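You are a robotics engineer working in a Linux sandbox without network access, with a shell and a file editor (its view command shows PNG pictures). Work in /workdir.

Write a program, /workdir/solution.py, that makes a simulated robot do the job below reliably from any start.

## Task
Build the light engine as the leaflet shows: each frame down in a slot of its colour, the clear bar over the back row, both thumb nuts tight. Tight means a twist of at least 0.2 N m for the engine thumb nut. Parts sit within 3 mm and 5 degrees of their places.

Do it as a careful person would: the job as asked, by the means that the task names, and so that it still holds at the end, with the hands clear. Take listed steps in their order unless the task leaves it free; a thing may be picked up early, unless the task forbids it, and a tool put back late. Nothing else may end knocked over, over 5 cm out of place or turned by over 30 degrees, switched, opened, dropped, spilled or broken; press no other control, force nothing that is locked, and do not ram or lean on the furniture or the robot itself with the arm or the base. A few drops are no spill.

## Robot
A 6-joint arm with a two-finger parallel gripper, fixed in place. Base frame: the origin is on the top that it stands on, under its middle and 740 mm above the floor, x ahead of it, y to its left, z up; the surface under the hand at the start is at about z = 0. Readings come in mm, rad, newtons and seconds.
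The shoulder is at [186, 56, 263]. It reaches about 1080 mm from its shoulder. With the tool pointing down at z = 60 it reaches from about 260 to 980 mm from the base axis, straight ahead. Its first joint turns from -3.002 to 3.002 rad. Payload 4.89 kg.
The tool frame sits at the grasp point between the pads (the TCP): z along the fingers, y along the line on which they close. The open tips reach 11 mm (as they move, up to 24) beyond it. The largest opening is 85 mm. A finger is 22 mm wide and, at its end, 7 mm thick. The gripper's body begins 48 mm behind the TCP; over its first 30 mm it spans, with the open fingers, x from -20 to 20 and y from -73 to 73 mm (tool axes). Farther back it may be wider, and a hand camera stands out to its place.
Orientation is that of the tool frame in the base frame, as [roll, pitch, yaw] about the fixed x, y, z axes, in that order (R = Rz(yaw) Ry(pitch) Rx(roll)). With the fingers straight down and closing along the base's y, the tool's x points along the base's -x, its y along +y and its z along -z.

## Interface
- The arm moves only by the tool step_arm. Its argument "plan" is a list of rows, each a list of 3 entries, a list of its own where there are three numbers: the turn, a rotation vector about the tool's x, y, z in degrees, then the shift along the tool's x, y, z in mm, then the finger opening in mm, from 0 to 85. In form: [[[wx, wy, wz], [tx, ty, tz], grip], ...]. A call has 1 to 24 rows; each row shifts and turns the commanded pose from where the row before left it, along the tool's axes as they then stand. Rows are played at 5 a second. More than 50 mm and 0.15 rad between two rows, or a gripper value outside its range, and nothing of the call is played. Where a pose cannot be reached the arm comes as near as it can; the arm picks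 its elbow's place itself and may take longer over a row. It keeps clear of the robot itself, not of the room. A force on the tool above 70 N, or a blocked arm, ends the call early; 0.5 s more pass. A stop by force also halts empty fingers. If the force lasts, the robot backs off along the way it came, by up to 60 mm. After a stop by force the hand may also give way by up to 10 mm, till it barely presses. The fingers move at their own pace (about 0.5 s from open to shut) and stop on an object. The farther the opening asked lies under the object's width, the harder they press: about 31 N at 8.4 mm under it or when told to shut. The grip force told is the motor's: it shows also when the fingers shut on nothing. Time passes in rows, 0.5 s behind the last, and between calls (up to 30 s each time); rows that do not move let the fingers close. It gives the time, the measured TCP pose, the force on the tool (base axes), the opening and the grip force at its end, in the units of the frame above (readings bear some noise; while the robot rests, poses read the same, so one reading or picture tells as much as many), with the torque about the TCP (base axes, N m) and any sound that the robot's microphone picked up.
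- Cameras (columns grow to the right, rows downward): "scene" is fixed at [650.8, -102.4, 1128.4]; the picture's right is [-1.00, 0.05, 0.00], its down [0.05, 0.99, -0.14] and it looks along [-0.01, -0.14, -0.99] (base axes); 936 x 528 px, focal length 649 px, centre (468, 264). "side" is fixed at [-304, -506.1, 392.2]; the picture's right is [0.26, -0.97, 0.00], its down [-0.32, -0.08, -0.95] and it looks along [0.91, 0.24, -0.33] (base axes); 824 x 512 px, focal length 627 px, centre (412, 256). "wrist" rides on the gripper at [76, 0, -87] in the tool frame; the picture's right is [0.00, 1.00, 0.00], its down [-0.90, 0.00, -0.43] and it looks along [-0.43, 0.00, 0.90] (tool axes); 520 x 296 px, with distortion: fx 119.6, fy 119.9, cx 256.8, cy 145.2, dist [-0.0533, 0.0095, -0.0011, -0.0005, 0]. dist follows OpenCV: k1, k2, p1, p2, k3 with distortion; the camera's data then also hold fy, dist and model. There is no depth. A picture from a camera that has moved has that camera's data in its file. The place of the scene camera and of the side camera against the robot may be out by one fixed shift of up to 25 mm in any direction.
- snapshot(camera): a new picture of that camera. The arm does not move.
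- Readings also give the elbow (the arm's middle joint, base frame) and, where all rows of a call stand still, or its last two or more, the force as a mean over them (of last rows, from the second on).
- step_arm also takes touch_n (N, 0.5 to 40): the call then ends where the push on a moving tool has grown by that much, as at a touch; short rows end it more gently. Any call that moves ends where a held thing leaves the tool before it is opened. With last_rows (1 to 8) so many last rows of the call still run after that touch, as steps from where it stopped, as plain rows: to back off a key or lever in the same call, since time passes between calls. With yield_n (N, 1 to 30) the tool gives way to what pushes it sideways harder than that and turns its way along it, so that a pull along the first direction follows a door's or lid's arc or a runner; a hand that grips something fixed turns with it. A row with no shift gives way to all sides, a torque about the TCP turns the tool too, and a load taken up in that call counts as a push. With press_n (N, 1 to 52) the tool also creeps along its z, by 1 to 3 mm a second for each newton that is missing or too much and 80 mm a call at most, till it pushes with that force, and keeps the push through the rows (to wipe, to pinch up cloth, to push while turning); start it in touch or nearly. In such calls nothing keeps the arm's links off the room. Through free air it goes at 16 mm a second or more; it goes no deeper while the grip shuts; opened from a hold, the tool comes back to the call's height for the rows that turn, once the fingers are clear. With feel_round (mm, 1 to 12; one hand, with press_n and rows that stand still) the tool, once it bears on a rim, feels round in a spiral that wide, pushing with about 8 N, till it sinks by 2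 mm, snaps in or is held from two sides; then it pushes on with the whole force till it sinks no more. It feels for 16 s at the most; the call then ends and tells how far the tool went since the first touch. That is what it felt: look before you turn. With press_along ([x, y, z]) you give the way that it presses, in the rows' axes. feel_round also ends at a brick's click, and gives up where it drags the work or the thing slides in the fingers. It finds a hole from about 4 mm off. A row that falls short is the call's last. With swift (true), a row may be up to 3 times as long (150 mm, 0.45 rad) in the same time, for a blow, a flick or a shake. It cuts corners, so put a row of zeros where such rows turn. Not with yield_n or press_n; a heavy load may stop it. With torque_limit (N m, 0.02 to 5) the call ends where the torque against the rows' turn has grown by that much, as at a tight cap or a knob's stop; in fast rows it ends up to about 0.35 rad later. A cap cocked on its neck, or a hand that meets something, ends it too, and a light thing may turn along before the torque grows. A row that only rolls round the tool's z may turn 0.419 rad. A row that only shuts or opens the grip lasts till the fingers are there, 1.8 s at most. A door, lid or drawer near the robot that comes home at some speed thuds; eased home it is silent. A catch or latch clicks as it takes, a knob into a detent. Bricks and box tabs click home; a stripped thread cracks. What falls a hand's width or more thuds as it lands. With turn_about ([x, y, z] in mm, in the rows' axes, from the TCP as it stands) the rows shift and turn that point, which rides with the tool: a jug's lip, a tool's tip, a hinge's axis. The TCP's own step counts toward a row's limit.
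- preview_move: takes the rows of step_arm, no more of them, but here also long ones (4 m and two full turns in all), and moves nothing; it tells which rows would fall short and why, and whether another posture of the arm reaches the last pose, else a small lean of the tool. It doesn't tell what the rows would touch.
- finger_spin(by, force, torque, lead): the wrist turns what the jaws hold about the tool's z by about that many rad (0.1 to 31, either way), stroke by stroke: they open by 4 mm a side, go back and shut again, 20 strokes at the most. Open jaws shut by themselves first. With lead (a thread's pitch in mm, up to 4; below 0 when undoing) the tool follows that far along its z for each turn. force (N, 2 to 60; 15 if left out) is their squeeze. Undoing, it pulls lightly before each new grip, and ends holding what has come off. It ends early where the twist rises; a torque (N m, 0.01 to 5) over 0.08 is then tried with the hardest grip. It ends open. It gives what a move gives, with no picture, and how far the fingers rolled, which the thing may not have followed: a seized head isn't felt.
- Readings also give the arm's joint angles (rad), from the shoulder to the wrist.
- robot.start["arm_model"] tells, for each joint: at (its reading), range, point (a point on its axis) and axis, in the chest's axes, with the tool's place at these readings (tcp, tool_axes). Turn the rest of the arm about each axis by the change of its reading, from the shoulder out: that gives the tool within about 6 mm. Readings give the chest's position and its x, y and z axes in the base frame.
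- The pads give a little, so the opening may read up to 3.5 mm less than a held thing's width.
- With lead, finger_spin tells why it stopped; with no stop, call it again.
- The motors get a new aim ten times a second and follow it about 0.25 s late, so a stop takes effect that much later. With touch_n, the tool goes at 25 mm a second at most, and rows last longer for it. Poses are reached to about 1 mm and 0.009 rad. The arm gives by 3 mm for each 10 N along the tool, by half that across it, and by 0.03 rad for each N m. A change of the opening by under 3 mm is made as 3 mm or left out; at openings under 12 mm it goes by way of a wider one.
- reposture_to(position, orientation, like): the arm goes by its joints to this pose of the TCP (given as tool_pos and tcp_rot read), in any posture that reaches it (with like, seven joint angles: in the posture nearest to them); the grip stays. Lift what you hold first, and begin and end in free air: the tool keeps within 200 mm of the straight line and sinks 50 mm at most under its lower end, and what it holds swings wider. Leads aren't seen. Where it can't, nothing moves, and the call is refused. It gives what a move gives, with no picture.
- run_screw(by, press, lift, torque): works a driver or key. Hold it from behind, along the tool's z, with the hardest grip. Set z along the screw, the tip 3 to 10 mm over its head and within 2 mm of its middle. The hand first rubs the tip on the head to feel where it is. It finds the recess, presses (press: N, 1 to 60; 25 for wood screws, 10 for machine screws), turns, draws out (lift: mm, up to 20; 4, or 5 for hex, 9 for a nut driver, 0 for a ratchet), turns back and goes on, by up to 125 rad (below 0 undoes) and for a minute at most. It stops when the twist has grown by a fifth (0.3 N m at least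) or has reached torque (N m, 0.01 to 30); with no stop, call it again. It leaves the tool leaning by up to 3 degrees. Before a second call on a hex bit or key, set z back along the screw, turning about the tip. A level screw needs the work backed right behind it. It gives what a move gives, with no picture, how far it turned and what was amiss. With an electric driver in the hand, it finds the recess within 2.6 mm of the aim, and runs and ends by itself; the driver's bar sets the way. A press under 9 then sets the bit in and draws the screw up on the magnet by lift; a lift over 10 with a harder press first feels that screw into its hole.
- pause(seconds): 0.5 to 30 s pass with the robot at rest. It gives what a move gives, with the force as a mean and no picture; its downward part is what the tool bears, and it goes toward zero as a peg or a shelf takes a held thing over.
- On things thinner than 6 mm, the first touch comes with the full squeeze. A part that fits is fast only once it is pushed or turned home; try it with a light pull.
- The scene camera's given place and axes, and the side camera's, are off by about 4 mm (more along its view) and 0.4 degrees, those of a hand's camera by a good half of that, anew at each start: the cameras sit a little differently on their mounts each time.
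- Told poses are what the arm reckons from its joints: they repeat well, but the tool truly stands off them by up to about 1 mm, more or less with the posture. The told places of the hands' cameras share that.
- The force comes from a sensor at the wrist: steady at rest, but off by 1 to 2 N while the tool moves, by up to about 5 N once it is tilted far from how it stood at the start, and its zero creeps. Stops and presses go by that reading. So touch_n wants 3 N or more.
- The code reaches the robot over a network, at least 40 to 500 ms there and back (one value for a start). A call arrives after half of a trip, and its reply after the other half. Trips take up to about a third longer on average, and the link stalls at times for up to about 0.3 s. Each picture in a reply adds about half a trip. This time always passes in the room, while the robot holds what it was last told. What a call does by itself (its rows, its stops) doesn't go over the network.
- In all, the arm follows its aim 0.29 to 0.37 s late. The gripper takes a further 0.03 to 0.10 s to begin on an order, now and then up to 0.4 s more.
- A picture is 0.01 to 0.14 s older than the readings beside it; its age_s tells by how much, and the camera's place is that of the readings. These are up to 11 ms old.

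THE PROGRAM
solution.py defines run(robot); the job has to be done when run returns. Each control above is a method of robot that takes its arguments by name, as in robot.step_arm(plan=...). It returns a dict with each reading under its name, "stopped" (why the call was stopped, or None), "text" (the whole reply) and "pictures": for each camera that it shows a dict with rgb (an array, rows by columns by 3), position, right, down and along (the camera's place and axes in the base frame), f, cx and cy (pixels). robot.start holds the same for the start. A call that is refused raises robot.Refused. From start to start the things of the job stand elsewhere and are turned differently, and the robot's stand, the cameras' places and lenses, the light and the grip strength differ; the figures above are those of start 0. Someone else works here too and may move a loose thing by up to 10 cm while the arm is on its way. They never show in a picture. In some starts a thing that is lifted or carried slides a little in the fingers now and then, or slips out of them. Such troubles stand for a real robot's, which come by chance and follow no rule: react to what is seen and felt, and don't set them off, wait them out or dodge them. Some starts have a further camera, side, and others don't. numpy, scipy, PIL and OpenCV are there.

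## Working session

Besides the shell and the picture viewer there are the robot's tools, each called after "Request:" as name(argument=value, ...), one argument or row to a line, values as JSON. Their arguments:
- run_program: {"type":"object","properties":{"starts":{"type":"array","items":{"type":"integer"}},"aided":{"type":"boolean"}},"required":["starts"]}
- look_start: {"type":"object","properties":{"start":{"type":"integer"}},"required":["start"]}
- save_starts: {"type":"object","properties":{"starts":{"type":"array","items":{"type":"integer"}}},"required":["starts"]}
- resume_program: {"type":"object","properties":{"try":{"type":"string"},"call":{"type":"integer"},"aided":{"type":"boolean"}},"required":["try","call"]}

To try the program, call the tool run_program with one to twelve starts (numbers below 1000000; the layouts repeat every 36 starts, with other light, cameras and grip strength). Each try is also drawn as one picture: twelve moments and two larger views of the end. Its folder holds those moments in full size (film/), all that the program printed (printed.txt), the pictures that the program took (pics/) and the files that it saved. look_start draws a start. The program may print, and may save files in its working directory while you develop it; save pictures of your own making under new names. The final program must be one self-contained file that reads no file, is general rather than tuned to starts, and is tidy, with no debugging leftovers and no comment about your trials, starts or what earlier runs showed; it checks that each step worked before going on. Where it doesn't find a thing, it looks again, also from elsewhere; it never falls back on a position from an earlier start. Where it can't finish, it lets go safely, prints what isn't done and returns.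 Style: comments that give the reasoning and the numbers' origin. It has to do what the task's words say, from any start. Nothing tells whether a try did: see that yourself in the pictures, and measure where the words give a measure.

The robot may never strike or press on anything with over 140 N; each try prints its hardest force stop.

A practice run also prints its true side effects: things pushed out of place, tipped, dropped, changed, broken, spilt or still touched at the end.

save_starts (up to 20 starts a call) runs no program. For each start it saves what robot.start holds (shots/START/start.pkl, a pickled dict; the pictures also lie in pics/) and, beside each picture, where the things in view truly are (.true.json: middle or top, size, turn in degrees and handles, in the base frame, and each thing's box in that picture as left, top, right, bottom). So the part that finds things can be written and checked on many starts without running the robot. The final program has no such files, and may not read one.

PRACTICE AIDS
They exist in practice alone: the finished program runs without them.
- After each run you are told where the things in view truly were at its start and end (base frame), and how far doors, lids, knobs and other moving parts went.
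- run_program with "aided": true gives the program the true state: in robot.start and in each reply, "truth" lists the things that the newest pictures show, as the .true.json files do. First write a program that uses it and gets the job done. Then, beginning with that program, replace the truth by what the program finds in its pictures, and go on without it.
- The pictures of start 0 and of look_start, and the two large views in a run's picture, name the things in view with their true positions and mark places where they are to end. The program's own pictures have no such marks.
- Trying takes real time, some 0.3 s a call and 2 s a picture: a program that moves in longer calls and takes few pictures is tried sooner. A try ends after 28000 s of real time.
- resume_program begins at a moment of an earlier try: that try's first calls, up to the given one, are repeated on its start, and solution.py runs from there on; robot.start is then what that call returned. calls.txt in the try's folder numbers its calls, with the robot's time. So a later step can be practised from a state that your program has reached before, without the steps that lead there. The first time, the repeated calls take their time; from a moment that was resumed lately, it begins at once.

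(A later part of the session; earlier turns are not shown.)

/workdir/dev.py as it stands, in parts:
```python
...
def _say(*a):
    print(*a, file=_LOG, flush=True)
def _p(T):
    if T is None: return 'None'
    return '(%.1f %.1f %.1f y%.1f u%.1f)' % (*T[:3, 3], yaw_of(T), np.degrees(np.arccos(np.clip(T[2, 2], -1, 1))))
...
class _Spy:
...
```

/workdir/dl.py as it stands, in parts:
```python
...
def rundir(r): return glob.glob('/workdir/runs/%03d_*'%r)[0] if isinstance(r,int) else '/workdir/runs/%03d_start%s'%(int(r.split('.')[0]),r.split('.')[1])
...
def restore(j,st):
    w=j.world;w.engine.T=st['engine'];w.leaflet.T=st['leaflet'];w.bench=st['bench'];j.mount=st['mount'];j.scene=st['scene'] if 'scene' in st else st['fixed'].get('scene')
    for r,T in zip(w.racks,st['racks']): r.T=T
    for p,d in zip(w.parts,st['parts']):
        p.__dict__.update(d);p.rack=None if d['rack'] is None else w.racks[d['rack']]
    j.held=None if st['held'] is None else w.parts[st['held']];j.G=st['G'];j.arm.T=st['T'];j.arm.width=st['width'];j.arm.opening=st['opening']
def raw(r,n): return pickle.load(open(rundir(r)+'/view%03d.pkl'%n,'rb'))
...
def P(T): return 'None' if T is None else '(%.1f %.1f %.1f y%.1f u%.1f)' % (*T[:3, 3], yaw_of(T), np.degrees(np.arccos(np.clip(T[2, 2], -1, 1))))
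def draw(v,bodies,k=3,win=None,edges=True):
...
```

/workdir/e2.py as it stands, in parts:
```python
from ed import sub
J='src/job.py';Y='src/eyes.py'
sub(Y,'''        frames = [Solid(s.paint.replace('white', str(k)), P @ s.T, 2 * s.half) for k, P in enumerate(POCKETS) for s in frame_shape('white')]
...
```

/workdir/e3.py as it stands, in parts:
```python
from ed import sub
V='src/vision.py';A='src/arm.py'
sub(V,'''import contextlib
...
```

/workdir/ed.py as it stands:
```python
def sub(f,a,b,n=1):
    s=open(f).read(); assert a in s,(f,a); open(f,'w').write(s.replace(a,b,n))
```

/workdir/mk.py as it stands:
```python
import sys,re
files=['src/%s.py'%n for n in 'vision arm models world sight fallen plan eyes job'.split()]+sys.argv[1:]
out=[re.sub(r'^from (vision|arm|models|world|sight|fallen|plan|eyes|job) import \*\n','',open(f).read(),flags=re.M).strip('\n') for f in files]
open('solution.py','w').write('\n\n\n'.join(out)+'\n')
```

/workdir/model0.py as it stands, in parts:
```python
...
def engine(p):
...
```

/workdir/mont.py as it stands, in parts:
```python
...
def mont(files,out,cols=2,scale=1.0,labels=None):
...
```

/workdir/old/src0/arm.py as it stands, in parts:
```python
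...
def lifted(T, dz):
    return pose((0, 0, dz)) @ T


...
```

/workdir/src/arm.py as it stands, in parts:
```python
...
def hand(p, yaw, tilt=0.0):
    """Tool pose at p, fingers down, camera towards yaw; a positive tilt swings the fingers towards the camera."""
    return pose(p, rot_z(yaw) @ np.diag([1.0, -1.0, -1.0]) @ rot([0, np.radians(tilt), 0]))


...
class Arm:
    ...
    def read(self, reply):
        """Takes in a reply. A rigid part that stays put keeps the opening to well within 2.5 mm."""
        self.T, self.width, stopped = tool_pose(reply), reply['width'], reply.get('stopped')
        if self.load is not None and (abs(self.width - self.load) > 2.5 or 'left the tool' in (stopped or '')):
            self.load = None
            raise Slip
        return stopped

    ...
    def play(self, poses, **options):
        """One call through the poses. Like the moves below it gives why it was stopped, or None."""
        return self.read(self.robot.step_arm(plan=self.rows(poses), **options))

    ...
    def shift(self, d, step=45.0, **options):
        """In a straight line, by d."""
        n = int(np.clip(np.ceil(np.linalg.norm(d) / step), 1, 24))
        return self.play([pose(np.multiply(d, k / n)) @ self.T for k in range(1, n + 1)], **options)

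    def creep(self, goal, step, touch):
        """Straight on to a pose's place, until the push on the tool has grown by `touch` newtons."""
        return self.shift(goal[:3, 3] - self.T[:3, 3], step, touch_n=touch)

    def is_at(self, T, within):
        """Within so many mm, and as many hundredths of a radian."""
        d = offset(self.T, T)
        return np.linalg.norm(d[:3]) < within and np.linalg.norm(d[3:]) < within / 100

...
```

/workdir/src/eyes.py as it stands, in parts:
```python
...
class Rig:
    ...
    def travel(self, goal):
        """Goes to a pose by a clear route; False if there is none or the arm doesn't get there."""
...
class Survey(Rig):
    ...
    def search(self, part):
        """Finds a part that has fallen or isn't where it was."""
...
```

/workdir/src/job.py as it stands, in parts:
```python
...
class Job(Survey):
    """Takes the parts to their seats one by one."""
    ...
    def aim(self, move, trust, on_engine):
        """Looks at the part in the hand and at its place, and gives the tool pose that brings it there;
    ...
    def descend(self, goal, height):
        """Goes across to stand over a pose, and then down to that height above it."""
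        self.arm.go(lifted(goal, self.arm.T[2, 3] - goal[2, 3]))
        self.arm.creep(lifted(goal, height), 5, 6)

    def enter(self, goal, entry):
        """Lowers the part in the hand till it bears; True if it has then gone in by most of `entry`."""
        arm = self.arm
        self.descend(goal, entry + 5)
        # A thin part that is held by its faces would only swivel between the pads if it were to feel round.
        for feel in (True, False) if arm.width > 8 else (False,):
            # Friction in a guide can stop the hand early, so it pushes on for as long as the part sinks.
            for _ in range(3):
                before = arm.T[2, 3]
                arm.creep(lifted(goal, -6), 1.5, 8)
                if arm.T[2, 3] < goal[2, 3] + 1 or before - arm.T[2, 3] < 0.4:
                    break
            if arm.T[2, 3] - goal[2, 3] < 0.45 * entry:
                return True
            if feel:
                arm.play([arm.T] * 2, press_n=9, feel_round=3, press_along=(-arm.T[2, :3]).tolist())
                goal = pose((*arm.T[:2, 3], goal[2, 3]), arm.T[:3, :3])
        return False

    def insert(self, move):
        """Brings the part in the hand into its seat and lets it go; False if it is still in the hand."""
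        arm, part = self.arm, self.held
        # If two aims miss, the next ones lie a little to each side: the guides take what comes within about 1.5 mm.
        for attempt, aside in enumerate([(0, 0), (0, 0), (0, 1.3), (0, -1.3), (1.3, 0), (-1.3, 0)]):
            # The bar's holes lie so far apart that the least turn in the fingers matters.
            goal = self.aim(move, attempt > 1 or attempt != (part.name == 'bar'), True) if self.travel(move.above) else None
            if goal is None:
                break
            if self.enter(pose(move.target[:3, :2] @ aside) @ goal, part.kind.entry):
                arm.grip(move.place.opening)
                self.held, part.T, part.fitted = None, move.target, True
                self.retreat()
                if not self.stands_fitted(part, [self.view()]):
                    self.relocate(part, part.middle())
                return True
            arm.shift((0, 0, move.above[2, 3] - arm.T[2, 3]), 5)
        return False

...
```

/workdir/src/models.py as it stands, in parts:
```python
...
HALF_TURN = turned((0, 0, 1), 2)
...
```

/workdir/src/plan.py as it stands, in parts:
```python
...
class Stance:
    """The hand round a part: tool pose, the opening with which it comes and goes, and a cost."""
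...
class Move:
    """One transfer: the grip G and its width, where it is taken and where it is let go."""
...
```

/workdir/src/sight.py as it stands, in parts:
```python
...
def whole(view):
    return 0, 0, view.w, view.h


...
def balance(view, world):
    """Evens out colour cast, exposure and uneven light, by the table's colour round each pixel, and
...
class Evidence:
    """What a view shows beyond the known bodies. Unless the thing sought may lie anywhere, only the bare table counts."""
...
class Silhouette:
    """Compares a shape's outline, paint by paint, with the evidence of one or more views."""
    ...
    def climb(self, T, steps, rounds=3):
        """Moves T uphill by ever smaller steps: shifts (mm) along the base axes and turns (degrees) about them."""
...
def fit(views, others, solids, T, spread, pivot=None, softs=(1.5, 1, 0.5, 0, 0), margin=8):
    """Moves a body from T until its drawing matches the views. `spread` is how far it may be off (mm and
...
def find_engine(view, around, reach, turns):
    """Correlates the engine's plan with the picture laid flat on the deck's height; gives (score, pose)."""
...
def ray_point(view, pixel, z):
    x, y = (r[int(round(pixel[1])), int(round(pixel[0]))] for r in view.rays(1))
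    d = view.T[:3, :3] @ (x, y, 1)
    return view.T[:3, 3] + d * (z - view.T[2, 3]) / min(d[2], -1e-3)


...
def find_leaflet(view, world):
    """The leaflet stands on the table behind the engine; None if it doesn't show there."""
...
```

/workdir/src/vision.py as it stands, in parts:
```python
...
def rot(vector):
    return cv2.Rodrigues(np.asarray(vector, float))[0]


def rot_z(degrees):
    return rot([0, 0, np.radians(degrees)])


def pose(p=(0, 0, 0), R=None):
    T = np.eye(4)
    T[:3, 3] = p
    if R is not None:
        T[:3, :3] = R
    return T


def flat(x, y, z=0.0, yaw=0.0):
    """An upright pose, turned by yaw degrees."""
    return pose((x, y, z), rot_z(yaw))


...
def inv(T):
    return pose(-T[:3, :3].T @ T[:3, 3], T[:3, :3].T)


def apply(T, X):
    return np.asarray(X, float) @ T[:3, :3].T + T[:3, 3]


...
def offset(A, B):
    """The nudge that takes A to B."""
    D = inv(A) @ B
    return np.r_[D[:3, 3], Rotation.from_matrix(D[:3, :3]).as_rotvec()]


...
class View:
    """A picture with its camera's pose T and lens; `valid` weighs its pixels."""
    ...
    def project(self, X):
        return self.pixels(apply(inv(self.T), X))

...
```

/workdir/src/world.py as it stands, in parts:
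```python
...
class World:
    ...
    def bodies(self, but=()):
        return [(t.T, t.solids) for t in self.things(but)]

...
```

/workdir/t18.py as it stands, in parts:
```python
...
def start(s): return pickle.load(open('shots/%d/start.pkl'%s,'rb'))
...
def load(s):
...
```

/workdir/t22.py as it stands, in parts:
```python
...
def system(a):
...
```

```bash
cd /workdir && cp -r src old/src_a && python3 - <<'E'
from ed import sub
s=open('src/job.py').read()
a=s.index('    def enter(self, goal, entry):');b=s.index('    def insert(self, move):')
new='''    def sink(self, goal):
        """Lowers the part in the hand till it bears, and gives the height that is left. Friction in a
        guide can stop the hand early, so it pushes on for as long as the part sinks."""
        arm = self.arm
        for _ in range(3):
            before = arm.T[2, 3]
            arm.creep(lifted(goal, -6), 1.5, 8)
            if arm.T[2, 3] < goal[2, 3] + 1 or before - arm.T[2, 3] < 0.4:
                break
        return arm.T[2, 3] - goal[2, 3]

    def enter(self, goal, entry):
        """Brings the part in the hand down at a tool pose, feeling for its seat; True if it goes in by most of `entry`."""
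        arm, is_bar = self.arm, self.held.name == 'bar'
        self.descend(goal, entry + 5)
        left = self.sink(goal)
        # A thin part that is held by its faces would only swivel between the pads if it were to feel round.
        if left > (0.7 if is_bar else 0.45) * entry and arm.width > 8:
            arm.play([arm.T] * 2, feel_round=3, **arm.pressing(9))
            left = self.sink(lifted(arm.T, goal[2, 3] - arm.T[2, 3]))
        if not is_bar:
            return left < 0.45 * entry
        # Half way down, one end of the bar is on its stud and the other stands on top of its own. A push
        # across swings it about the first, so that the second moves twice as far as the hand.
        for across in (1.5, 1.5, -3, -1.5, -1.5):
            if 0.25 * entry < left < 0.7 * entry:
                arm.shift(across * self.world.engine.T[:3, 1], 0.3, **arm.pressing(7))
                left = self.sink(lifted(arm.T, goal[2, 3] - arm.T[2, 3]))
        return left < 0.25 * entry

'''
open('src/job.py','w').write(s[:a]+new+s[b:])
sub('src/arm.py','''    def is_at(self''','''    def pressing(self, force):
        """The options with which a move presses straight down, however the tool leans."""
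        return {'press_n': force, 'press_along': (-self.T[2, :3]).tolist()}

    def is_at(self''')
E
cat > mkres.py <<'E'
# mkres.py RUN.START VIEW tail.py : a build that goes on from a saved view's state
import sys,pickle,base64,os
r,n,tail=sys.argv[1:4]
d='runs/%03d_start%s'%(int(r.split('.')[0]),r.split('.')[1])
v=pickle.load(open(d+'/view%03d.pkl'%int(n),'rb'));st=pickle.load(open(d+'/start.pkl','rb'))
open('res.py','w').write('''import base64
_ST,_START=pickle.loads(base64.b64decode(%r))
def resumed(robot):
    spy=_Spy(robot);spy.start={**_START,**{k:v for k,v in robot.start.items() if v is not None}}
    j=Job(spy);w=j.world;st=_ST
    w.engine.T=st['engine'];w.leaflet.T=st['leaflet'];w.bench=st['bench'];j.mount=st['mount'];j.scene=st['scene']
    for r,T in zip(w.racks,st['racks']): r.T=T
    for p,d in zip(w.parts,st['parts']):
        p.__dict__.update(d);p.rack=None if d['rack'] is None else w.racks[d['rack']]
    j.held=None if st['held'] is None else w.parts[st['held']];j.G=st['G'];j.arm.T=st['T'];j.arm.width=st['width'];j.arm.opening=st['opening']
    if j.held: j.arm.load=st['width']
    return j
'''%base64.b64encode(pickle.dumps((v['state'],st))))
os.system('python3 mk.py dev.py res.py '+tail);print('call',v['call'])
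E
cat > tb.py <<'E'
def run(robot):
    j=resumed(robot);arm=j.arm;bar=j.held;seat=j.world.engine.T@bar.seat
    above=arm.T.copy();target=min((seat@S for S in HALF_TURN),key=lambda T:np.linalg.norm(offset(T@j.G,above)[3:]))
    st=Stance(target@j.G,28,0);move=Move(j.G,14,st,st);move.above=above
    for x,y,yaw in [(0,0,0),(0,0,.4),(0,0,-.4),(0,1.2,.45),(0,-1.2,.45),(0,1.2,-.45),(0,-1.2,-.45),(1.5,0,.5),(-1.5,0,-.5),(0,0,.8),(0,0,-.8),(2,2,0),(-2,-2,0),(0,2,.7),(0,-2,.7),(0,0,0)]:
        j.travel(above);g=j.aim(move,True,True);n=j.aim(move,False,True)
        g=pose(g[:3,3]+(x,y,0),rot_z(yaw)@g[:3,:3])
        _say('TRY',x,y,yaw);ok=j.enter(g,bar.kind.entry);_say('RES',ok,_p(arm.T))
        arm.shift((0,0,above[2,3]-arm.T[2,3]),5)
    j.insert(move)
E
python3 mkres.py 34.43 100 tb.py
```

```text
call 680
```

Request:
resume_program(
  try="034_start43",
  call=680,
)

```text
start 43: the program ran to its end; ended at 1280 s after 206 calls; force stops 0; side effects: none; picture: runs/035_start43/film.png
truly, at the start (base frame, mm): relay lens middle [855.0, -212.0, 26.0], turned -170.0 degrees; red picture panel middle [861.0, -247.0, 31.0], turned -170.0 degrees; fold mirror middle [867.0, -283.0, 26.0], turned -170.0 degrees; purple dichroic mirror middle [873.0, -318.0, 26.0], turned -170.0 degrees; fold mirror middle [879.0, -354.0, 26.0], turned -170.0 degrees; relay lens middle [885.0, -389.0, 26.0], turned -170.0 degrees; green picture panel middle [891.0, -425.0, 31.0], turned -170.0 degrees; lens array middle [286.0, -216.0, 26.0], turned -165.0 degrees; fold mirror middle [296.0, -250.0, 26.0], turned -165.0 degrees; blue picture panel middle [305.0, -285.0, 31.0], turned -165.0 degrees; polarising plate middle [315.0, -320.0, 26.0], turned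 -165.0 degrees; yellow dichroic mirror middle [324.0, -355.0, 26.0], turned -165.0 degrees; lens array middle [334.0, -389.0, 26.0], turned -165.0 degrees; condenser lens middle [343.0, -424.0, 26.0], turned -165.0 degrees; combining prism middle [864.0, -137.0, 17.0], turned -145.0 degrees; flanged zoom lens middle [159.0, -400.0, 24.0], turned -107.0 degrees
truly, at the end (base frame, mm): relay lens middle [690.0, -457.0, 32.0], turned 90.0 degrees; red picture panel middle [686.0, -380.0, 37.0], turned 89.0 degrees; fold mirror middle [576.0, -380.0, 32.0], turned -135.0 degrees; purple dichroic mirror middle [652.0, -456.0, 32.0], turned -135.0 degrees; fold mirror middle [728.0, -380.0, 32.0], turned 135.0 degrees; relay lens middle [728.0, -418.0, 32.0], turned 180.0 degrees; green picture panel middle [652.0, -414.0, 37.0], turned 180.0 degrees; lens array middle [462.0, -457.0, 32.0], turned -90.0 degrees; fold mirror middle [728.0, -457.0, 32.0], turned -135.0 degrees; blue picture panel middle [618.0, -381.0, 37.0], turned -90.0 degrees; polarising plate middle [514.0, -457.0, 32.0], turned -90.0 degrees; yellow dichroic mirror middle [576.0, -456.0, 32.0], turned -135.0 degrees; lens array middle [488.0, -456.0, 32.0], turned -89.0 degrees; condenser lens middle [540.0, -456.0, 32.0], turned -90.0 degrees; combining prism middle [652.0, -380.0, 29.0], turned -180.0 degrees; flanged zoom lens middle [652.0, -316.0, 36.0], turned -180.0 degrees
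```

```bash
cd /workdir && cat > u5.py <<'E'
import re,sys
txt=open(sys.argv[1]+'/log.txt').read()
for blk in txt.split('TRY')[1:]:
    m=re.search(r'> enter \((\S+) (\S+) (\S+) y(\S+) u(\S+)\).*?< enter (\w+)',blk,flags=re.S)
    if not m: continue
    x,y,z,yaw=map(float,m.groups()[:4]);s=[]
    for r in list(re.finditer(r'#\d+ step (\S*) rows\d+ t\d+ \((\S+) (\S+) (\S+) y(\S+) u(\S+)\) F \[(.*?)\]',m.group(0)))[2:]:
        o=r.group(1);X,Y,Z,W,U=map(float,r.groups()[1:6])
        s.append(('F' if 'fe' in o else 'P' if 'pr' in o else '')+('[%.1f,%.1f,y%.1f,u%.0f f%s]'%(X-x,Y-y,(W-yaw+180)%360-180,180-U,','.join('%.0f'%float(f) for f in r.group(7).split())) if 'pr' in o else '')+'%.0f'%(Z-z))
    print(blk.split('\n')[0],'(%.1f %.1f %.1f y%.1f u%.1f)'%(x,y,z,yaw,180-float(m.group(5))),' '.join(s),m.group(6))
E
python3 u5.py runs/035_start43; tail -5 runs/035_start43/log.txt | cut -c1-150
```

```text
 0 0 0 (599.1 -457.5 84.5 y-179.7 u0.8) 14 -2 True
 0 0 0.4 (598.9 -457.4 84.6 y-179.3 u1.1) 15 15 F[-1.6,0.0,y-0.5,u2 f1,-0,2]-2 -2 True
 0 0 -0.4 (599.6 -457.4 84.9 y179.8 u1.9) 14 14 F[-0.5,0.8,y0.2,u2 f0,0,1]-3 -3 True
 0 1.2 0.45 (599.6 -456.1 84.6 y-179.4 u1.9) 15 15 F[-0.1,-0.9,y-0.4,u4 f-0,0,1]-3 -3 True
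 0 -1.2 0.45 (599.5 -458.4 84.8 y-179.5 u4.0) 6 6 P[-0.2,-0.5,y0.0,u4 f0,2,7]6 6 P[0.2,-2.5,y0.4,u4 f-1,1,7]6 6 P[0.5,-0.9,y0.4,u4 f-1,-2,6]6 6 P[0.0,-0.1,y0.2,u4 f-0,-2,6]6 6 -3 True
 0 1.2 -0.45 (600.0 -456.1 84.3 y-179.9 u3.2) -2 True
 0 -1.2 -0.45 (599.9 -458.5 84.3 y179.8 u3.1) -2 True
 1.5 0 0.5 (601.5 -457.5 84.7 y-179.3 u3.3) 14 14 F[-2.1,-2.1,y0.2,u6 f-0,1,1]6 6 P[-1.7,-3.1,y0.2,u6 f0,3,8]6 6 P[-1.4,-4.2,y0.4,u6 f0,3,8]6 6 P[-1.8,-3.9,y0.2,u6 f-0,-1,6]6 6 P[-2.1,-2.3,y0.1,u6 f-0,-2,6]6 6 P[-2.0,-0.7,y-0.1,u6 f0,-2,6]6 6 False
 -1.5 0 -0.5 (598.3 -457.2 84.5 y179.8 u3.1) -3 True
 0 0 0.8 (600.1 -457.3 84.0 y-179.1 u3.1) 6 6 P[-0.1,-1.6,y-0.4,u4 f1,2,5]6 6 P[0.2,-3.2,y0.0,u3 f-0,2,5]6 6 P[-0.1,-1.0,y0.0,u3 f1,-2,6]6 6 P[-0.3,0.6,y-0.6,u3 f-2,-2,3]5 -2 True
 0 0 -0.8 (600.0 -457.3 84.5 y179.6 u2.1) 13 -3 True
 2 2 0 (601.2 -455.5 84.4 y-179.8 u2.6) 14 14 F[-1.7,-1.1,y-0.1,u2 f-0,-0,1]-3 -3 True
 -2 -2 0 (597.5 -459.5 84.2 y-179.7 u2.5) 14 14 F[0.3,1.4,y-0.5,u2 f0,0,0]-3 -3 True
 0 2 0.7 (599.9 -455.4 84.3 y-179.2 u2.5) 14 14 F[-2.3,0.9,y0.0,u1 f-0,0,1]6 6 P[-2.0,-0.6,y-0.2,u1 f-0,2,4]6 6 P[-2.2,-2.2,y-0.5,u0 f-1,2,1]4 -3 True
 0 -2 0.7 (599.7 -459.4 83.9 y-178.8 u0.8) 14 6 6 P[0.0,-1.3,y-0.5,u1 f1,2,6]6 6 P[-0.2,-2.1,y-0.2,u1 f-1,3,6]6 6 P[0.0,-1.3,y-0.2,u1 f-2,-2,6]6 6 P[-0.3,0.2,y-0.3,u1 f-1,-2,6]6 6 P[-0.2,1.6,y-0.6,u1 f-2,-4,6]6 6 False
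 0 0 0 (599.0 -457.3 83.7 y-179.7 u1.4) -2 True
  #205 step  rows3 t1280 (599.1 -456.7 126.7 y-179.8 u178.8) F [ 0.1 -0.1 -0.3] w28.1    
  #206 VIEW 34 wrist
  > stands_fitted <bar (598.8 -456.6 52.5 y-180.0 u0.0)> [View]
  < stands_fitted True [0.7s]
< insert True [1.7s]
```

```bash
cd /workdir && export OMP_NUM_THREADS=1 OPENBLAS_NUM_THREADS=1 && nproc && grep -l "= leaflet" runs/0[23]*/log.txt | while read f; do echo $f $(grep -c "= leaflet" $f); done | awk '$2>1' ; cat > u6.py <<'E'
from dl import *
import re
r=sys.argv[1]
log=open(rundir(r)+'/log.txt').read()
ns=[int(n) for n in re.findall(r'> watch_leaflet \n *#\d+ VIEW (\d+) scene',log)]
j=None;L=None
for n in ns:
    j,v=load(r,n,j);w=j.world;old=raw(r,n+1)['state']['leaflet']
    if L is not None: w.leaflet.T=L
    t=time.time();balance(v,w)
    shape=Silhouette(w.leaflet.solids,[Evidence(v,w.bodies([w.leaflet]))])
    A=shape.climb(w.leaflet.T,(16,16,0,0,0,4),5)
    B=find_leaflet(v,w)
    o=w.bodies([w.leaflet])
    C=fit([v],o,w.leaflet.solids,A,(3,3,0,0,0,1),softs=(1.5,1,0.5))[0]
    L=A
    print(n,'old',P(old),'climb',P(A),'global',P(B),'fit',P(C),'%.1f'%(time.time()-t))
E
python3 u6.py 34.104 | sed 's/ -\?0.0 y/ y/g; s/ u0.0//g'
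```

```text
1
runs/028_start54/log.txt 23
runs/034_start104/log.txt 20
runs/034_start70/log.txt 21
10 old (463.5 -137.8 y2.9) climb (493.9 -119.1 y3.3) global (493.9 -118.9 y3.4) fit (496.0 -115.6 y3.9) 0.8
14 old (465.0 -139.1 y5.0) climb (492.9 -119.1 y3.3) global (493.9 -118.9 y3.4) fit (493.7 -113.3 y3.1) 0.6
18 old (464.8 -137.5 y4.7) climb (492.9 -119.1 y3.3) global (493.9 -118.9 y3.4) fit (493.7 -114.0 y3.1) 0.6
22 old (466.5 -140.5 y6.0) climb (492.9 -119.1 y3.3) global (494.4 -120.3 y3.8) fit (494.0 -113.2 y3.2) 0.6
26 old (466.0 -141.1 y5.9) climb (493.9 -119.1 y3.3) global (494.4 -120.3 y3.8) fit (494.3 -114.7 y3.4) 0.6
30 old (465.1 -138.4 y5.0) climb (492.9 -119.1 y3.3) global (493.9 -118.9 y3.4) fit (494.2 -114.8 y3.3) 0.6
34 old (464.8 -137.7 y4.7) climb (492.9 -119.1 y3.3) global (493.9 -118.9 y3.4) fit (493.9 -114.6 y3.3) 0.6
38 old (471.0 -150.8 y8.8) climb (493.9 -119.1 y3.3) global (502.8 -137.9 y10.6) fit (494.5 -114.6 y3.3) 0.6
42 old (468.0 -144.2 y7.6) climb (493.9 -119.1 y3.3) global (494.4 -120.3 y3.8) fit (494.9 -114.8 y3.7) 0.6
46 old (466.2 -140.5 y6.0) climb (493.9 -119.1 y3.3) global (493.9 -118.9 y3.4) fit (494.1 -114.1 y3.2) 0.6
50 old (465.0 -138.0 y4.9) climb (492.9 -119.1 y3.3) global (493.9 -118.9 y3.4) fit (494.2 -114.6 y3.3) 0.6
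54 old (464.8 -137.3 y4.7) climb (492.9 -119.1 y3.3) global (493.9 -118.9 y3.4) fit (493.6 -113.8 y3.1) 0.6
58 old (466.5 -143.9 y5.6) climb (492.9 -119.1 y3.3) global (493.9 -118.9 y3.4) fit (492.8 -128.5 y3.4) 0.6
62 old (473.8 -139.7 y8.8) climb (492.2 -121.1 y2.8) global (490.8 -120.4 y2.3) fit (491.9 -130.1 y3.1) 0.6
66 old (476.8 -135.0 y9.9) climb (492.5 -119.1 y3.1) global (494.4 -118.8 y3.8) fit (491.8 -121.9 y2.7) 0.6
70 old (477.9 -134.6 y10.4) climb (500.6 -114.7 y6.8) global (500.7 -114.1 y6.8) fit (501.2 -120.2 y6.0) 0.6
74 old (480.2 -161.3 y10.3) climb (494.2 -122.0 y4.3) global (489.2 -103.5 y-1.1) fit (492.3 -128.9 y3.2) 0.7
80 old (476.4 -156.8 y10.8) climb (494.2 -122.0 y4.3) global (494.9 -120.3 y4.2) fit (494.9 -122.4 y4.9) 0.6
84 old (467.9 -145.4 y7.2) climb (494.6 -120.1 y3.8) global (494.4 -120.3 y3.8) fit (497.3 -120.4 y5.4) 0.6
```

```bash
cd /workdir && export OMP_NUM_THREADS=1 OPENBLAS_NUM_THREADS=1 && for r in 34.70 28.54; do grep -m1 "= leaflet" runs/0${r%.*}_start${r#*.}/log.txt; python3 u6.py $r | sed 's/ -\?0.0 y/ y/g; s/ u0.0//g; s/global.*fit/fit/' | awk 'NR%3==1'; done; grep -h -m1 "= leaflet" runs/0[23]*/log.txt | wc -l
```

```text
= leaflet (489.1 -95.6 -0.0 y5.1 u0.0)
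14 old (460.4 -116.7 y1.1) climb (476.9 -97.8 y-1.6) fit (475.8 -99.2 y-1.7) 0.9
39 old (454.1 -134.1 y4.2) climb (476.9 -97.8 y-1.6) fit (475.3 -99.5 y-1.7) 0.8
51 old (456.2 -134.1 y5.2) climb (476.9 -97.8 y-1.6) fit (476.4 -99.3 y-1.7) 0.9
63 old (456.7 -132.2 y3.3) climb (477.6 -101.9 y-0.4) fit (473.3 -105.8 y-1.7) 1.0
75 old (456.3 -130.5 y1.4) climb (485.4 -101.8 y1.6) fit (480.7 -110.2 y0.4) 1.0
87 old (471.5 -123.9 y-3.2) climb (481.2 -105.8 y-2.1) fit (481.1 -108.2 y-0.7) 1.1
101 old (474.2 -129.6 y3.5) climb (478.9 -90.8 y-1.6) fit (478.7 -91.9 y-1.7) 1.2
= leaflet (432.3 -138.1 0.0 y2.1 u0.0)
10 old (436.0 -135.4 y6.9) climb (446.4 -181.9 y5.1) fit (445.7 -181.5 y5.1) 0.8
73 old (449.7 -125.1 y3.1) climb (491.5 -172.6 y7.3) fit (485.9 -172.7 y7.1) 0.7
138 old (465.5 -165.0 y5.1) climb (509.5 -149.6 y7.3) fit (504.5 -147.8 y7.9) 0.6
168 old (483.7 -159.4 y10.3) climb (508.5 -147.7 y6.6) fit (503.8 -144.6 y6.7) 0.6
210 old (484.6 -159.3 y10.5) climb (508.8 -147.6 y6.8) fit (508.5 -146.6 y7.7) 0.6
293 old (479.0 -160.6 y7.1) climb (511.5 -152.4 y8.1) fit (508.7 -153.6 y8.2) 0.6
332 old (474.7 -162.3 y5.3) climb (524.9 -159.5 y12.1) fit (521.7 -158.7 y12.5) 0.6
415 old (474.5 -160.8 y5.3) climb (513.2 -158.2 y9.3) fit (508.0 -157.4 y9.8) 0.7
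14
```

```bash
cd /workdir && export OMP_NUM_THREADS=1 OPENBLAS_NUM_THREADS=1 && cat > u7.py <<'E'
from dl import *
ims=[]
for n,L in ((1,flat(432.3,-138.1,0,2.1)),(10,flat(446.4,-181.9,0,5.1)),(73,flat(491.5,-172.6,0,7.3)),(415,flat(513,-158,0,9.3))):
    j,v=load('28.54',n)
    if n==1: st=raw('28.54',8)['state'];restore(j,st);v.T=st['scene']
    v.valid[:]=1
    ims.append(draw(v,[(L,j.world.leaflet.solids),(j.world.engine.T,j.world.engine.solids[:1])],1,whole(v)))
mont(ims,'v/a.png',2,1)
E
python3 u7.py
```

```text
(no output)
```

View /workdir/v/a.png

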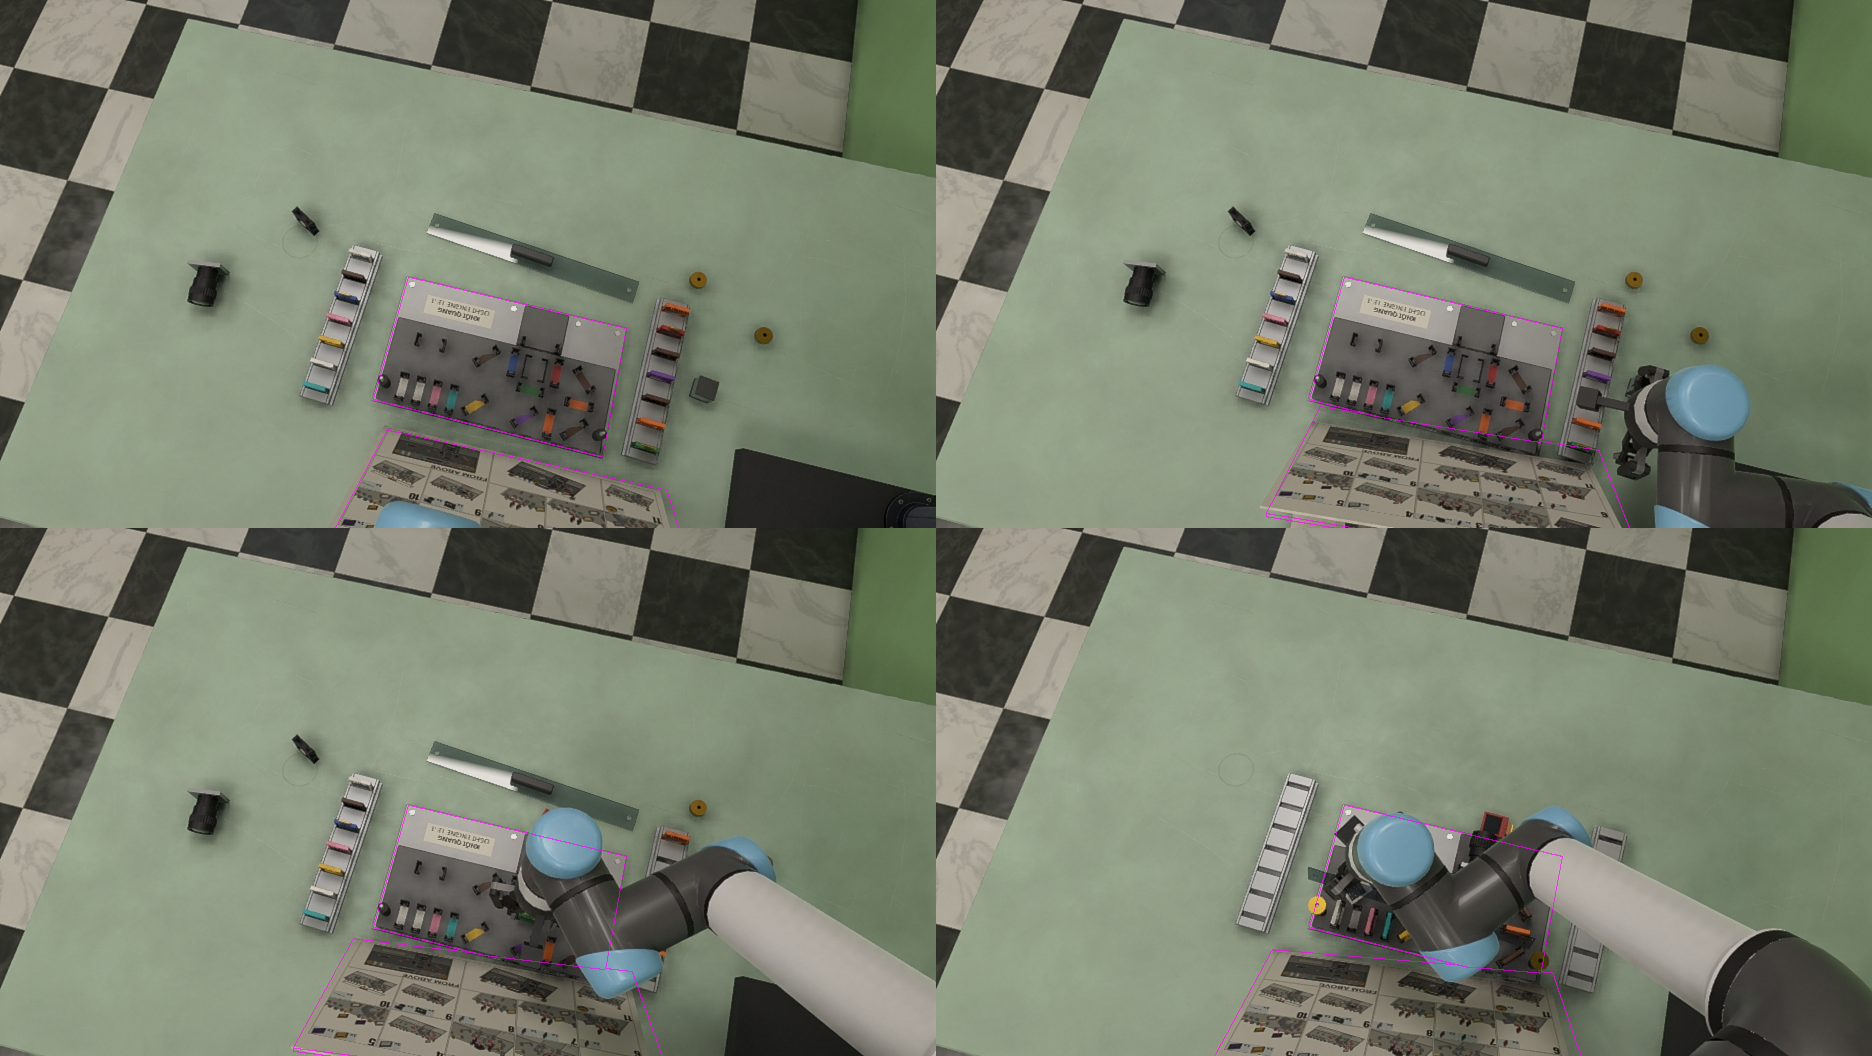

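```bash
cd /workdir && export OMP_NUM_THREADS=1 OPENBLAS_NUM_THREADS=1 && ls runs | tr '\n' ' '; echo; ls runs/033_start90/film runs/033_start90/ | head -40; cat runs/028_start54/printed.txt | tail -3; ls shots | tr '\n' ' '; ls shots/18 shots/18/pics; python3 -c "
import json;d=json.load(open('shots/18/pics/000_scene.true.json'));print(str(d)[:600])"; cat leaf.py | head -40
```

```text
003_start12 004_start12 005_start12 006_start12 007_start12 008_start12 009_start12 010_start12 011_start12 012_start12 013_start12 014_start12 015_start12 016_start12 017_start48 018_start7 019_start7 020_start7 021_start0 021_start12 021_start14 021_start25 021_start3 021_start9 022_start14 023_start3 024_start0 024_start10 024_start12 024_start14 024_start16 024_start21 024_start25 024_start9 025_start16 026_start1 026_start11 026_start16 026_start17 026_start19 026_start2 026_start20 026_start5 026_start6 026_start9 027_start18 027_start32 027_start33 027_start37 028_start13 028_start22 028_start54 028_start8 029_start23 029_start24 029_start26 029_start27 030_start23 031_start28 031_start29 031_start30 031_start31 032_start104729 032_start51 032_start70 032_start71 032_start76 033_start104 033_start314159 033_start43 033_start58 033_start90 034_start104 034_start43 034_start70 035_start43 
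runs/033_start90/:
calls.txt
film
film.png
pics
printed.txt
solution.py

runs/033_start90/film:
00_0s.png
01_56s.png
02_105s.png
03_188s.png
04_269s.png
05_382s.png
06_497s.png
07_576s.png
08_659s.png
09_868s.png
10_1084s.png
11_1316s.png
FAILED 13 the white part does not go into its place
FAILED 17 the bar part does not go into its place
Done: every part is in its place and both thumb nuts are tight.
0 1 10 11 12 13 14 15 16 17 18 19 2 20 21 22 23 24 25 26 27 28 29 3 30 31 32 33 34 35 36 37 38 40 5 6 7 8 9 shots/18:
pics
start.pkl

shots/18/pics:
000_scene.json
000_scene.png
000_scene.true.json
000_side.json
000_side.png
000_side.true.json
000_wrist.json
000_wrist.png
000_wrist.true.json
{'time_s': 0.0, 'things': [{'name': 'relay lens', 'centre': [255.0, -408.0, 26.0], 'size': [36.0, 6.0, 40.0], 'yaw': -3.0, 'tilt': 0, 'foot_top_z': [6.0, 46.0], 'box': [247, 283, 278, 292]}, {'name': 'red picture panel', 'centre': [257.0, -372.0, 31.0], 'size': [36.0, 6.0, 50.0], 'yaw': -3.0, 'tilt': 0, 'foot_top_z': [6.0, 56.0], 'box': [251, 259, 281, 269]}, {'name': 'fold mirror', 'centre': [259.0, -336.0, 26.0], 'size': [36.0, 6.0, 40.0], 'yaw': -3.0, 'tilt': 0, 'foot_top_z': [6.0, 46.0], 'box': [254, 235, 284, 245]}, {'name': 'purple dichroic mirror', 'centre': [261.0, -300.0, 26.0], 'size
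import cv2,numpy as np,glob
ref=cv2.imread('shots/20/pics/000_scene.png')
src=np.float32([[296,0],[575,-6],[563,163],[329,177]])
W,H=1800,1260
Hm=cv2.getPerspectiveTransform(src,np.float32([[0,0],[W,0],[W,H],[0,H]]))
R=cv2.warpPerspective(ref,Hm,(W,H),flags=cv2.INTER_CUBIC)
sift=cv2.SIFT_create()
for it in range(2):
    Rs=cv2.resize(R,None,fx=1/3,fy=1/3,interpolation=cv2.INTER_AREA)
    g0=cv2.cvtColor(Rs,6)
    k0,d0=sift.detectAndCompute(g0,None)
    acc=np.zeros((H,W,3));ws=np.zeros((H,W,1));n=0
    for f in sorted(glob.glob('shots/*/pics/000_s*.png')):
        im=cv2.imread(f); im2=cv2.resize(im,None,fx=2,fy=2,interpolation=cv2.INTER_CUBIC)
        k,d=sift.detectAndCompute(cv2.cvtColor(im2,6),None)
        m=[a for a,b in cv2.BFMatcher().knnMatch(d0,d,k=2) if a.distance<0.75*b.distance]
        if len(m)<25: continue
        Hh,inl=cv2.findHomography(np.float32([k0[a.queryIdx].pt for a in m]),np.float32([k[a.trainIdx].pt for a in m]),cv2.RANSAC,2)
        if inl is None or inl.sum()<25: continue
        w=cv2.warpPerspective(im2,Hh,g0.shape[::-1],flags=cv2.INTER_CUBIC|cv2.WARP_INVERSE_MAP)
        ok=cv2.warpPerspective(np.ones(im2.shape[:2],np.uint8),Hh,g0.shape[::-1],flags=cv2.WARP_INVERSE_MAP)
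        ok=cv2.erode(ok,np.ones((7,7)))
        try:
            cc,D=cv2.findTransformECC(g0,cv2.cvtColor(w,6),np.eye(3,dtype=np.float32),cv2.MOTION_HOMOGRAPHY,(3,50,1e-5),ok,1)
        except: continue
        if cc<0.8: continue
        S=np.array([[1/3,0,-1/3],[0,1/3,-1/3],[0,0,1]])
        T=Hh@D@S
        w=cv2.warpPerspective(im2,T,(W,H),flags=cv2.INTER_LANCZOS4|cv2.WARP_INVERSE_MAP).astype(float)
        ok=cv2.resize(ok,(W,H))[...,None].astype(float)
        w*= (R*ok).sum((0,1))/(w*ok).sum((0,1))
        dif=cv2.GaussianBlur(np.abs(cv2.GaussianBlur(w,(0,0),8)-cv2.GaussianBlur(R.astype(float),(0,0),8)).mean(2),(0,0),10)[...,None]
        wt=ok*np.exp(-(dif/15)**2)*cv2.Laplacian(cv2.cvtColor(w.astype(np.float32),6),cv2.CV_32F,ksize=7).std()**2+1e-9
        acc+=w*wt;ws+=wt;n+=1
    R=np.clip(acc/ws,0,255).astype(np.uint8);print(n)
Rf=R.astype(float); Rf=Rf+1.5*(Rf-cv2.GaussianBlur(Rf,(0,0),4))
cv2.imwrite('v/leaf.png',np.clip(Rf*1.25,0,255).astype(np.uint8))
```

View /workdir/runs/033_start90/film.png

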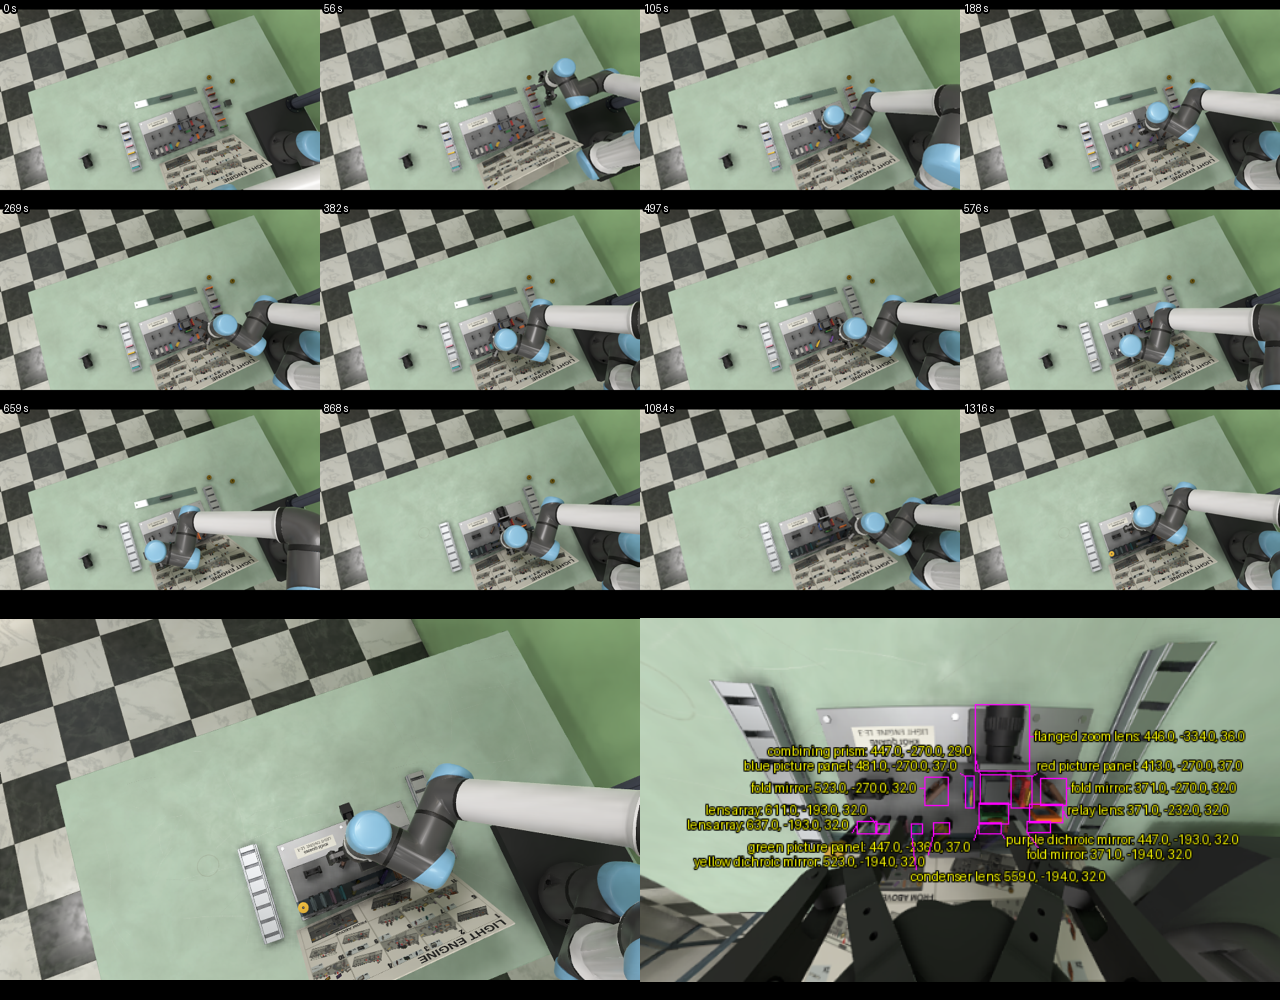

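```bash
cd /workdir && export OMP_NUM_THREADS=1 OPENBLAS_NUM_THREADS=1 && cat > lmove.py <<'E'
# lmove.py run dirs: how far the leaflet moved between the first and the last film frame (SIFT on its print, rigid move on the table)
from dl import *
import json,os
class R0:
    def __init__(s,d):
        s.start=pickle.load(open('shots/0/start.pkl','rb'))
def scene(d):
    p=json.load(open(d+'/pics/000_scene.json'));p['rgb']=cv2.imread(d+'/pics/000_scene.png')[:,:,::-1].copy();return View(p)
def first(d):
    v=scene(d);w=World()
    sc,T=find_engine(v,flat(*ray_point(v,v.c,0)[:2]),400,range(0,360,4))
    w.engine.T=fit([v],[],w.engine.solids,T,(20,20,0,0,0,5),softs=(3,3,2,1))[0]
    balance(v,w);L=find_leaflet(v,w)
    return v,w,L
def on_board(v,L,uv):
    B=L@pose(R=rot([np.radians(60),0,0]));d=np.c_[(uv-v.c)/v.f,np.ones(len(uv))]@v.T[:3,:3].T
    n=B[:3,2];t=((B[:3,3]-v.T[:3,3])@n)/(d@n);X=v.T[:3,3]+d*t[:,None];l=apply(inv(B),X)
    return X,(np.abs(l[:,0])<205)&(l[:,1]>5)&(l[:,1]<300)
sift=cv2.SIFT_create()
def feats(im): 
    k,de=sift.detectAndCompute(cv2.resize(cv2.cvtColor(im,6),None,fx=2,fy=2,interpolation=cv2.INTER_CUBIC),None);return np.array([p.pt for p in k])/2-0.25,de
def moved(d,frames=(-1,)):
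    v,w,L=first(d)
    if L is None: return None
    fs=sorted(glob.glob(d+'/film/*.png'));a=cv2.imread(d+'/pics/000_scene.png');ua,da=feats(a);X,ok=on_board(v,L,ua);X,da=X[ok],da[ok];out=[]
    mid=apply(L,(0,76,132))
    for f in frames:
        b=cv2.resize(cv2.imread(fs[f]),a.shape[1::-1]);ub,db=feats(b)
        m=[p for p,q in cv2.BFMatcher().knnMatch(da,db,k=2) if p.distance<0.75*q.distance]
        if len(m)<6: out.append('?');continue
        A,B=X[[p.queryIdx for p in m]],ub[[p.trainIdx for p in m]]
        M=lambda x:pose(mid)@flat(x[0],x[1],0,x[2])@pose(-mid)
        r=lambda x:(v.project(apply(M(x),A))-B).ravel()
        x=least_squares(r,np.zeros(3),loss='soft_l1',f_scale=2).x;x=least_squares(r,x,loss='cauchy',f_scale=1).x
        n=(np.linalg.norm(r(x).reshape(-1,2),axis=1)<1.5).sum()
        out.append('%.0fmm(%.0f,%.0f,%.1f° n%d/%d)'%(np.hypot(*x[:2]),*x,n,len(m)))
    return P(L),out
if __name__=='__main__':
    for d in sys.argv[1:]: print(d.split('/')[1],moved(d,[int(f) for f in os.environ.get('F','-1').split(',')]),flush=True)
E
python3 lmove.py runs/02[6789]_* runs/03[1234]_* 2>&1 | sed 's/ -\?0.0 y/ y/; s/ u0.0//'
```

```text
026_start1 ('(469.9 -92.1 y30.0)', ['35mm(5,-34,-0.7° n38/90)'])
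026_start11 ('(616.3 -526.2 y-178.3)', ['30mm(-13,27,0.3° n77/254)'])
026_start16 ('(491.2 -82.1 y0.0)', ['25mm(14,-20,-0.0° n27/167)'])
026_start17 ('(620.7 -121.3 y0.8)', ['8mm(7,-4,-0.4° n24/189)'])
026_start19 ('(579.5 -92.1 y-3.1)', ['37mm(-11,-36,-0.7° n56/144)'])
026_start2 ('(568.3 -544.3 y172.9)', ['41mm(15,38,-0.0° n49/179)'])
026_start20 ('(629.6 -534.1 y-177.6)', ['35mm(1,35,-0.1° n37/198)'])
026_start5 ('(494.7 -1.2 y2.8)', ['40mm(-10,-38,-0.9° n34/139)'])
026_start6 ('(520.2 -94.9 y0.5)', ['31mm(16,-26,-0.1° n27/135)'])
026_start9 ('(624.2 -91.5 y-0.2)', ['23mm(-4,-22,1.7° n43/126)'])
027_start18 ('(429.4 -145.4 y0.4)', ['71mm(51,-49,1.7° n19/60)'])
027_start32 ('(456.3 -100.6 y-1.0)', ['74mm(32,-66,4.1° n35/142)'])
027_start33 ('(505.2 -107.0 y5.4)', ['40mm(-6,-39,-0.0° n29/82)'])
027_start37 ('(443.9 -12.4 y-2.7)', ['34mm(-13,-31,-0.8° n102/209)'])
028_start13 ('(602.3 -460.1 y178.5)', ['32mm(16,28,-0.1° n53/256)'])
028_start22 ('(674.5 39.9 y-10.6)', ['37mm(-9,-36,0.0° n21/88)'])
028_start54 ('(428.2 -133.9 y0.6)', ['80mm(71,-37,6.1° n35/71)'])
028_start8 ('(857.9 55.4 y-137.2)', ['15mm(2,15,0.1° n32/218)'])
029_start23 ('(759.1 17.2 y-42.1)', ['28mm(-4,-27,0.4° n35/168)'])
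029_start24 ('(606.4 62.2 y1.6)', ['24mm(12,-21,-0.2° n29/171)'])
029_start26 ('(375.9 206.9 y73.4)', ['215mm(168,134,86.2° n0/8)'])
029_start27 ('(649.4 56.8 y2.4)', ['27mm(-19,-20,0.3° n29/195)'])
031_start28 ('(585.9 -126.2 y1.4)', ['17mm(11,-14,0.1° n32/241)'])
031_start29 ('(749.5 41.2 y-43.5)', ['19mm(3,-19,-0.1° n30/251)'])
031_start30 ('(591.7 -111.6 y-2.1)', ['35mm(4,-35,0.8° n30/108)'])
031_start31 ('(621.1 -564.3 y177.5)', ['34mm(-2,34,-0.8° n45/134)'])
032_start104729 ('(477.9 2.4 y1.8)', ['13mm(-13,-3,-0.1° n18/76)'])
032_start51 None
032_start70 ('(559.3 -123.8 y-9.0)', ['39mm(-23,-32,-0.9° n11/31)'])
032_start71 ('(711.2 -61.9 y2.5)', ['13mm(9,-10,-0.0° n24/239)'])
032_start76 ('(707.9 -31.1 y1.5)', ['23mm(13,-19,0.2° n50/316)'])
033_start104 ('(453.5 -95.6 y-1.3)', ['73mm(32,-66,4.4° n18/81)'])
033_start314159 ('(761.9 25.7 y-41.7)', ['35mm(-25,-25,-0.6° n55/108)'])
033_start43 ('(639.6 -526.3 y-176.7)', ['26mm(-22,14,0.4° n44/247)'])
033_start58 ('(674.6 49.0 y-11.2)', ['29mm(9,-28,0.1° n43/227)'])
033_start90 ('(432.1 -139.5 y0.9)', ['62mm(38,-49,0.7° n61/107)'])
034_start104 ('(453.5 -95.6 y-1.3)', ['70mm(32,-62,4.2° n19/89)'])
034_start43 ('(639.6 -526.3 y-176.7)', ['26mm(-22,14,0.3° n39/253)'])
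034_start70 ('(559.3 -123.8 y-9.0)', ['36mm(-20,-29,0.9° n11/37)'])
```

```bash
cd /workdir && export OMP_NUM_THREADS=1 OPENBLAS_NUM_THREADS=1 && python3 - <<'E'
import cv2,glob,json
for d in ('runs/033_start90','runs/026_start5','runs/026_start17'):
    fs=sorted(glob.glob(d+'/film/*.png'));print(cv2.imread(fs[0]).shape,cv2.imread(d+'/pics/000_scene.png').shape,open(d+'/pics/000_scene.json').read()[-90:])
E
F=0,-1 python3 lmove.py runs/033_start90 runs/026_start5 runs/026_start17
```

```text
(400, 640, 3) (528, 936, 3) "along": [-0.0861, -0.229, -0.9696], "f": 627.1, "cx": 468.0, "cy": 264.0, "age_s": 0.023}
(400, 640, 3) (528, 936, 3)  "along": [0.1041, 0.3002, -0.9482], "f": 577.9, "cx": 468.0, "cy": 264.0, "age_s": 0.043}
(400, 640, 3) (528, 936, 3) "along": [-0.2744, 0.1775, -0.9451], "f": 634.0, "cx": 468.0, "cy": 264.0, "age_s": 0.031}
033_start90 ('(432.1 -139.5 -0.0 y0.9 u0.0)', ['29mm(-12,-26,-1.0° n76/159)', '62mm(38,-49,0.7° n61/107)'])
026_start5 ('(494.7 -1.2 -0.0 y2.8 u0.0)', ['34mm(-9,-33,0.2° n36/206)', '40mm(-10,-38,-0.9° n34/139)'])
026_start17 ('(620.7 -121.3 -0.0 y0.8 u0.0)', ['8mm(6,-5,-0.0° n29/203)', '8mm(7,-4,-0.4° n24/189)'])
```

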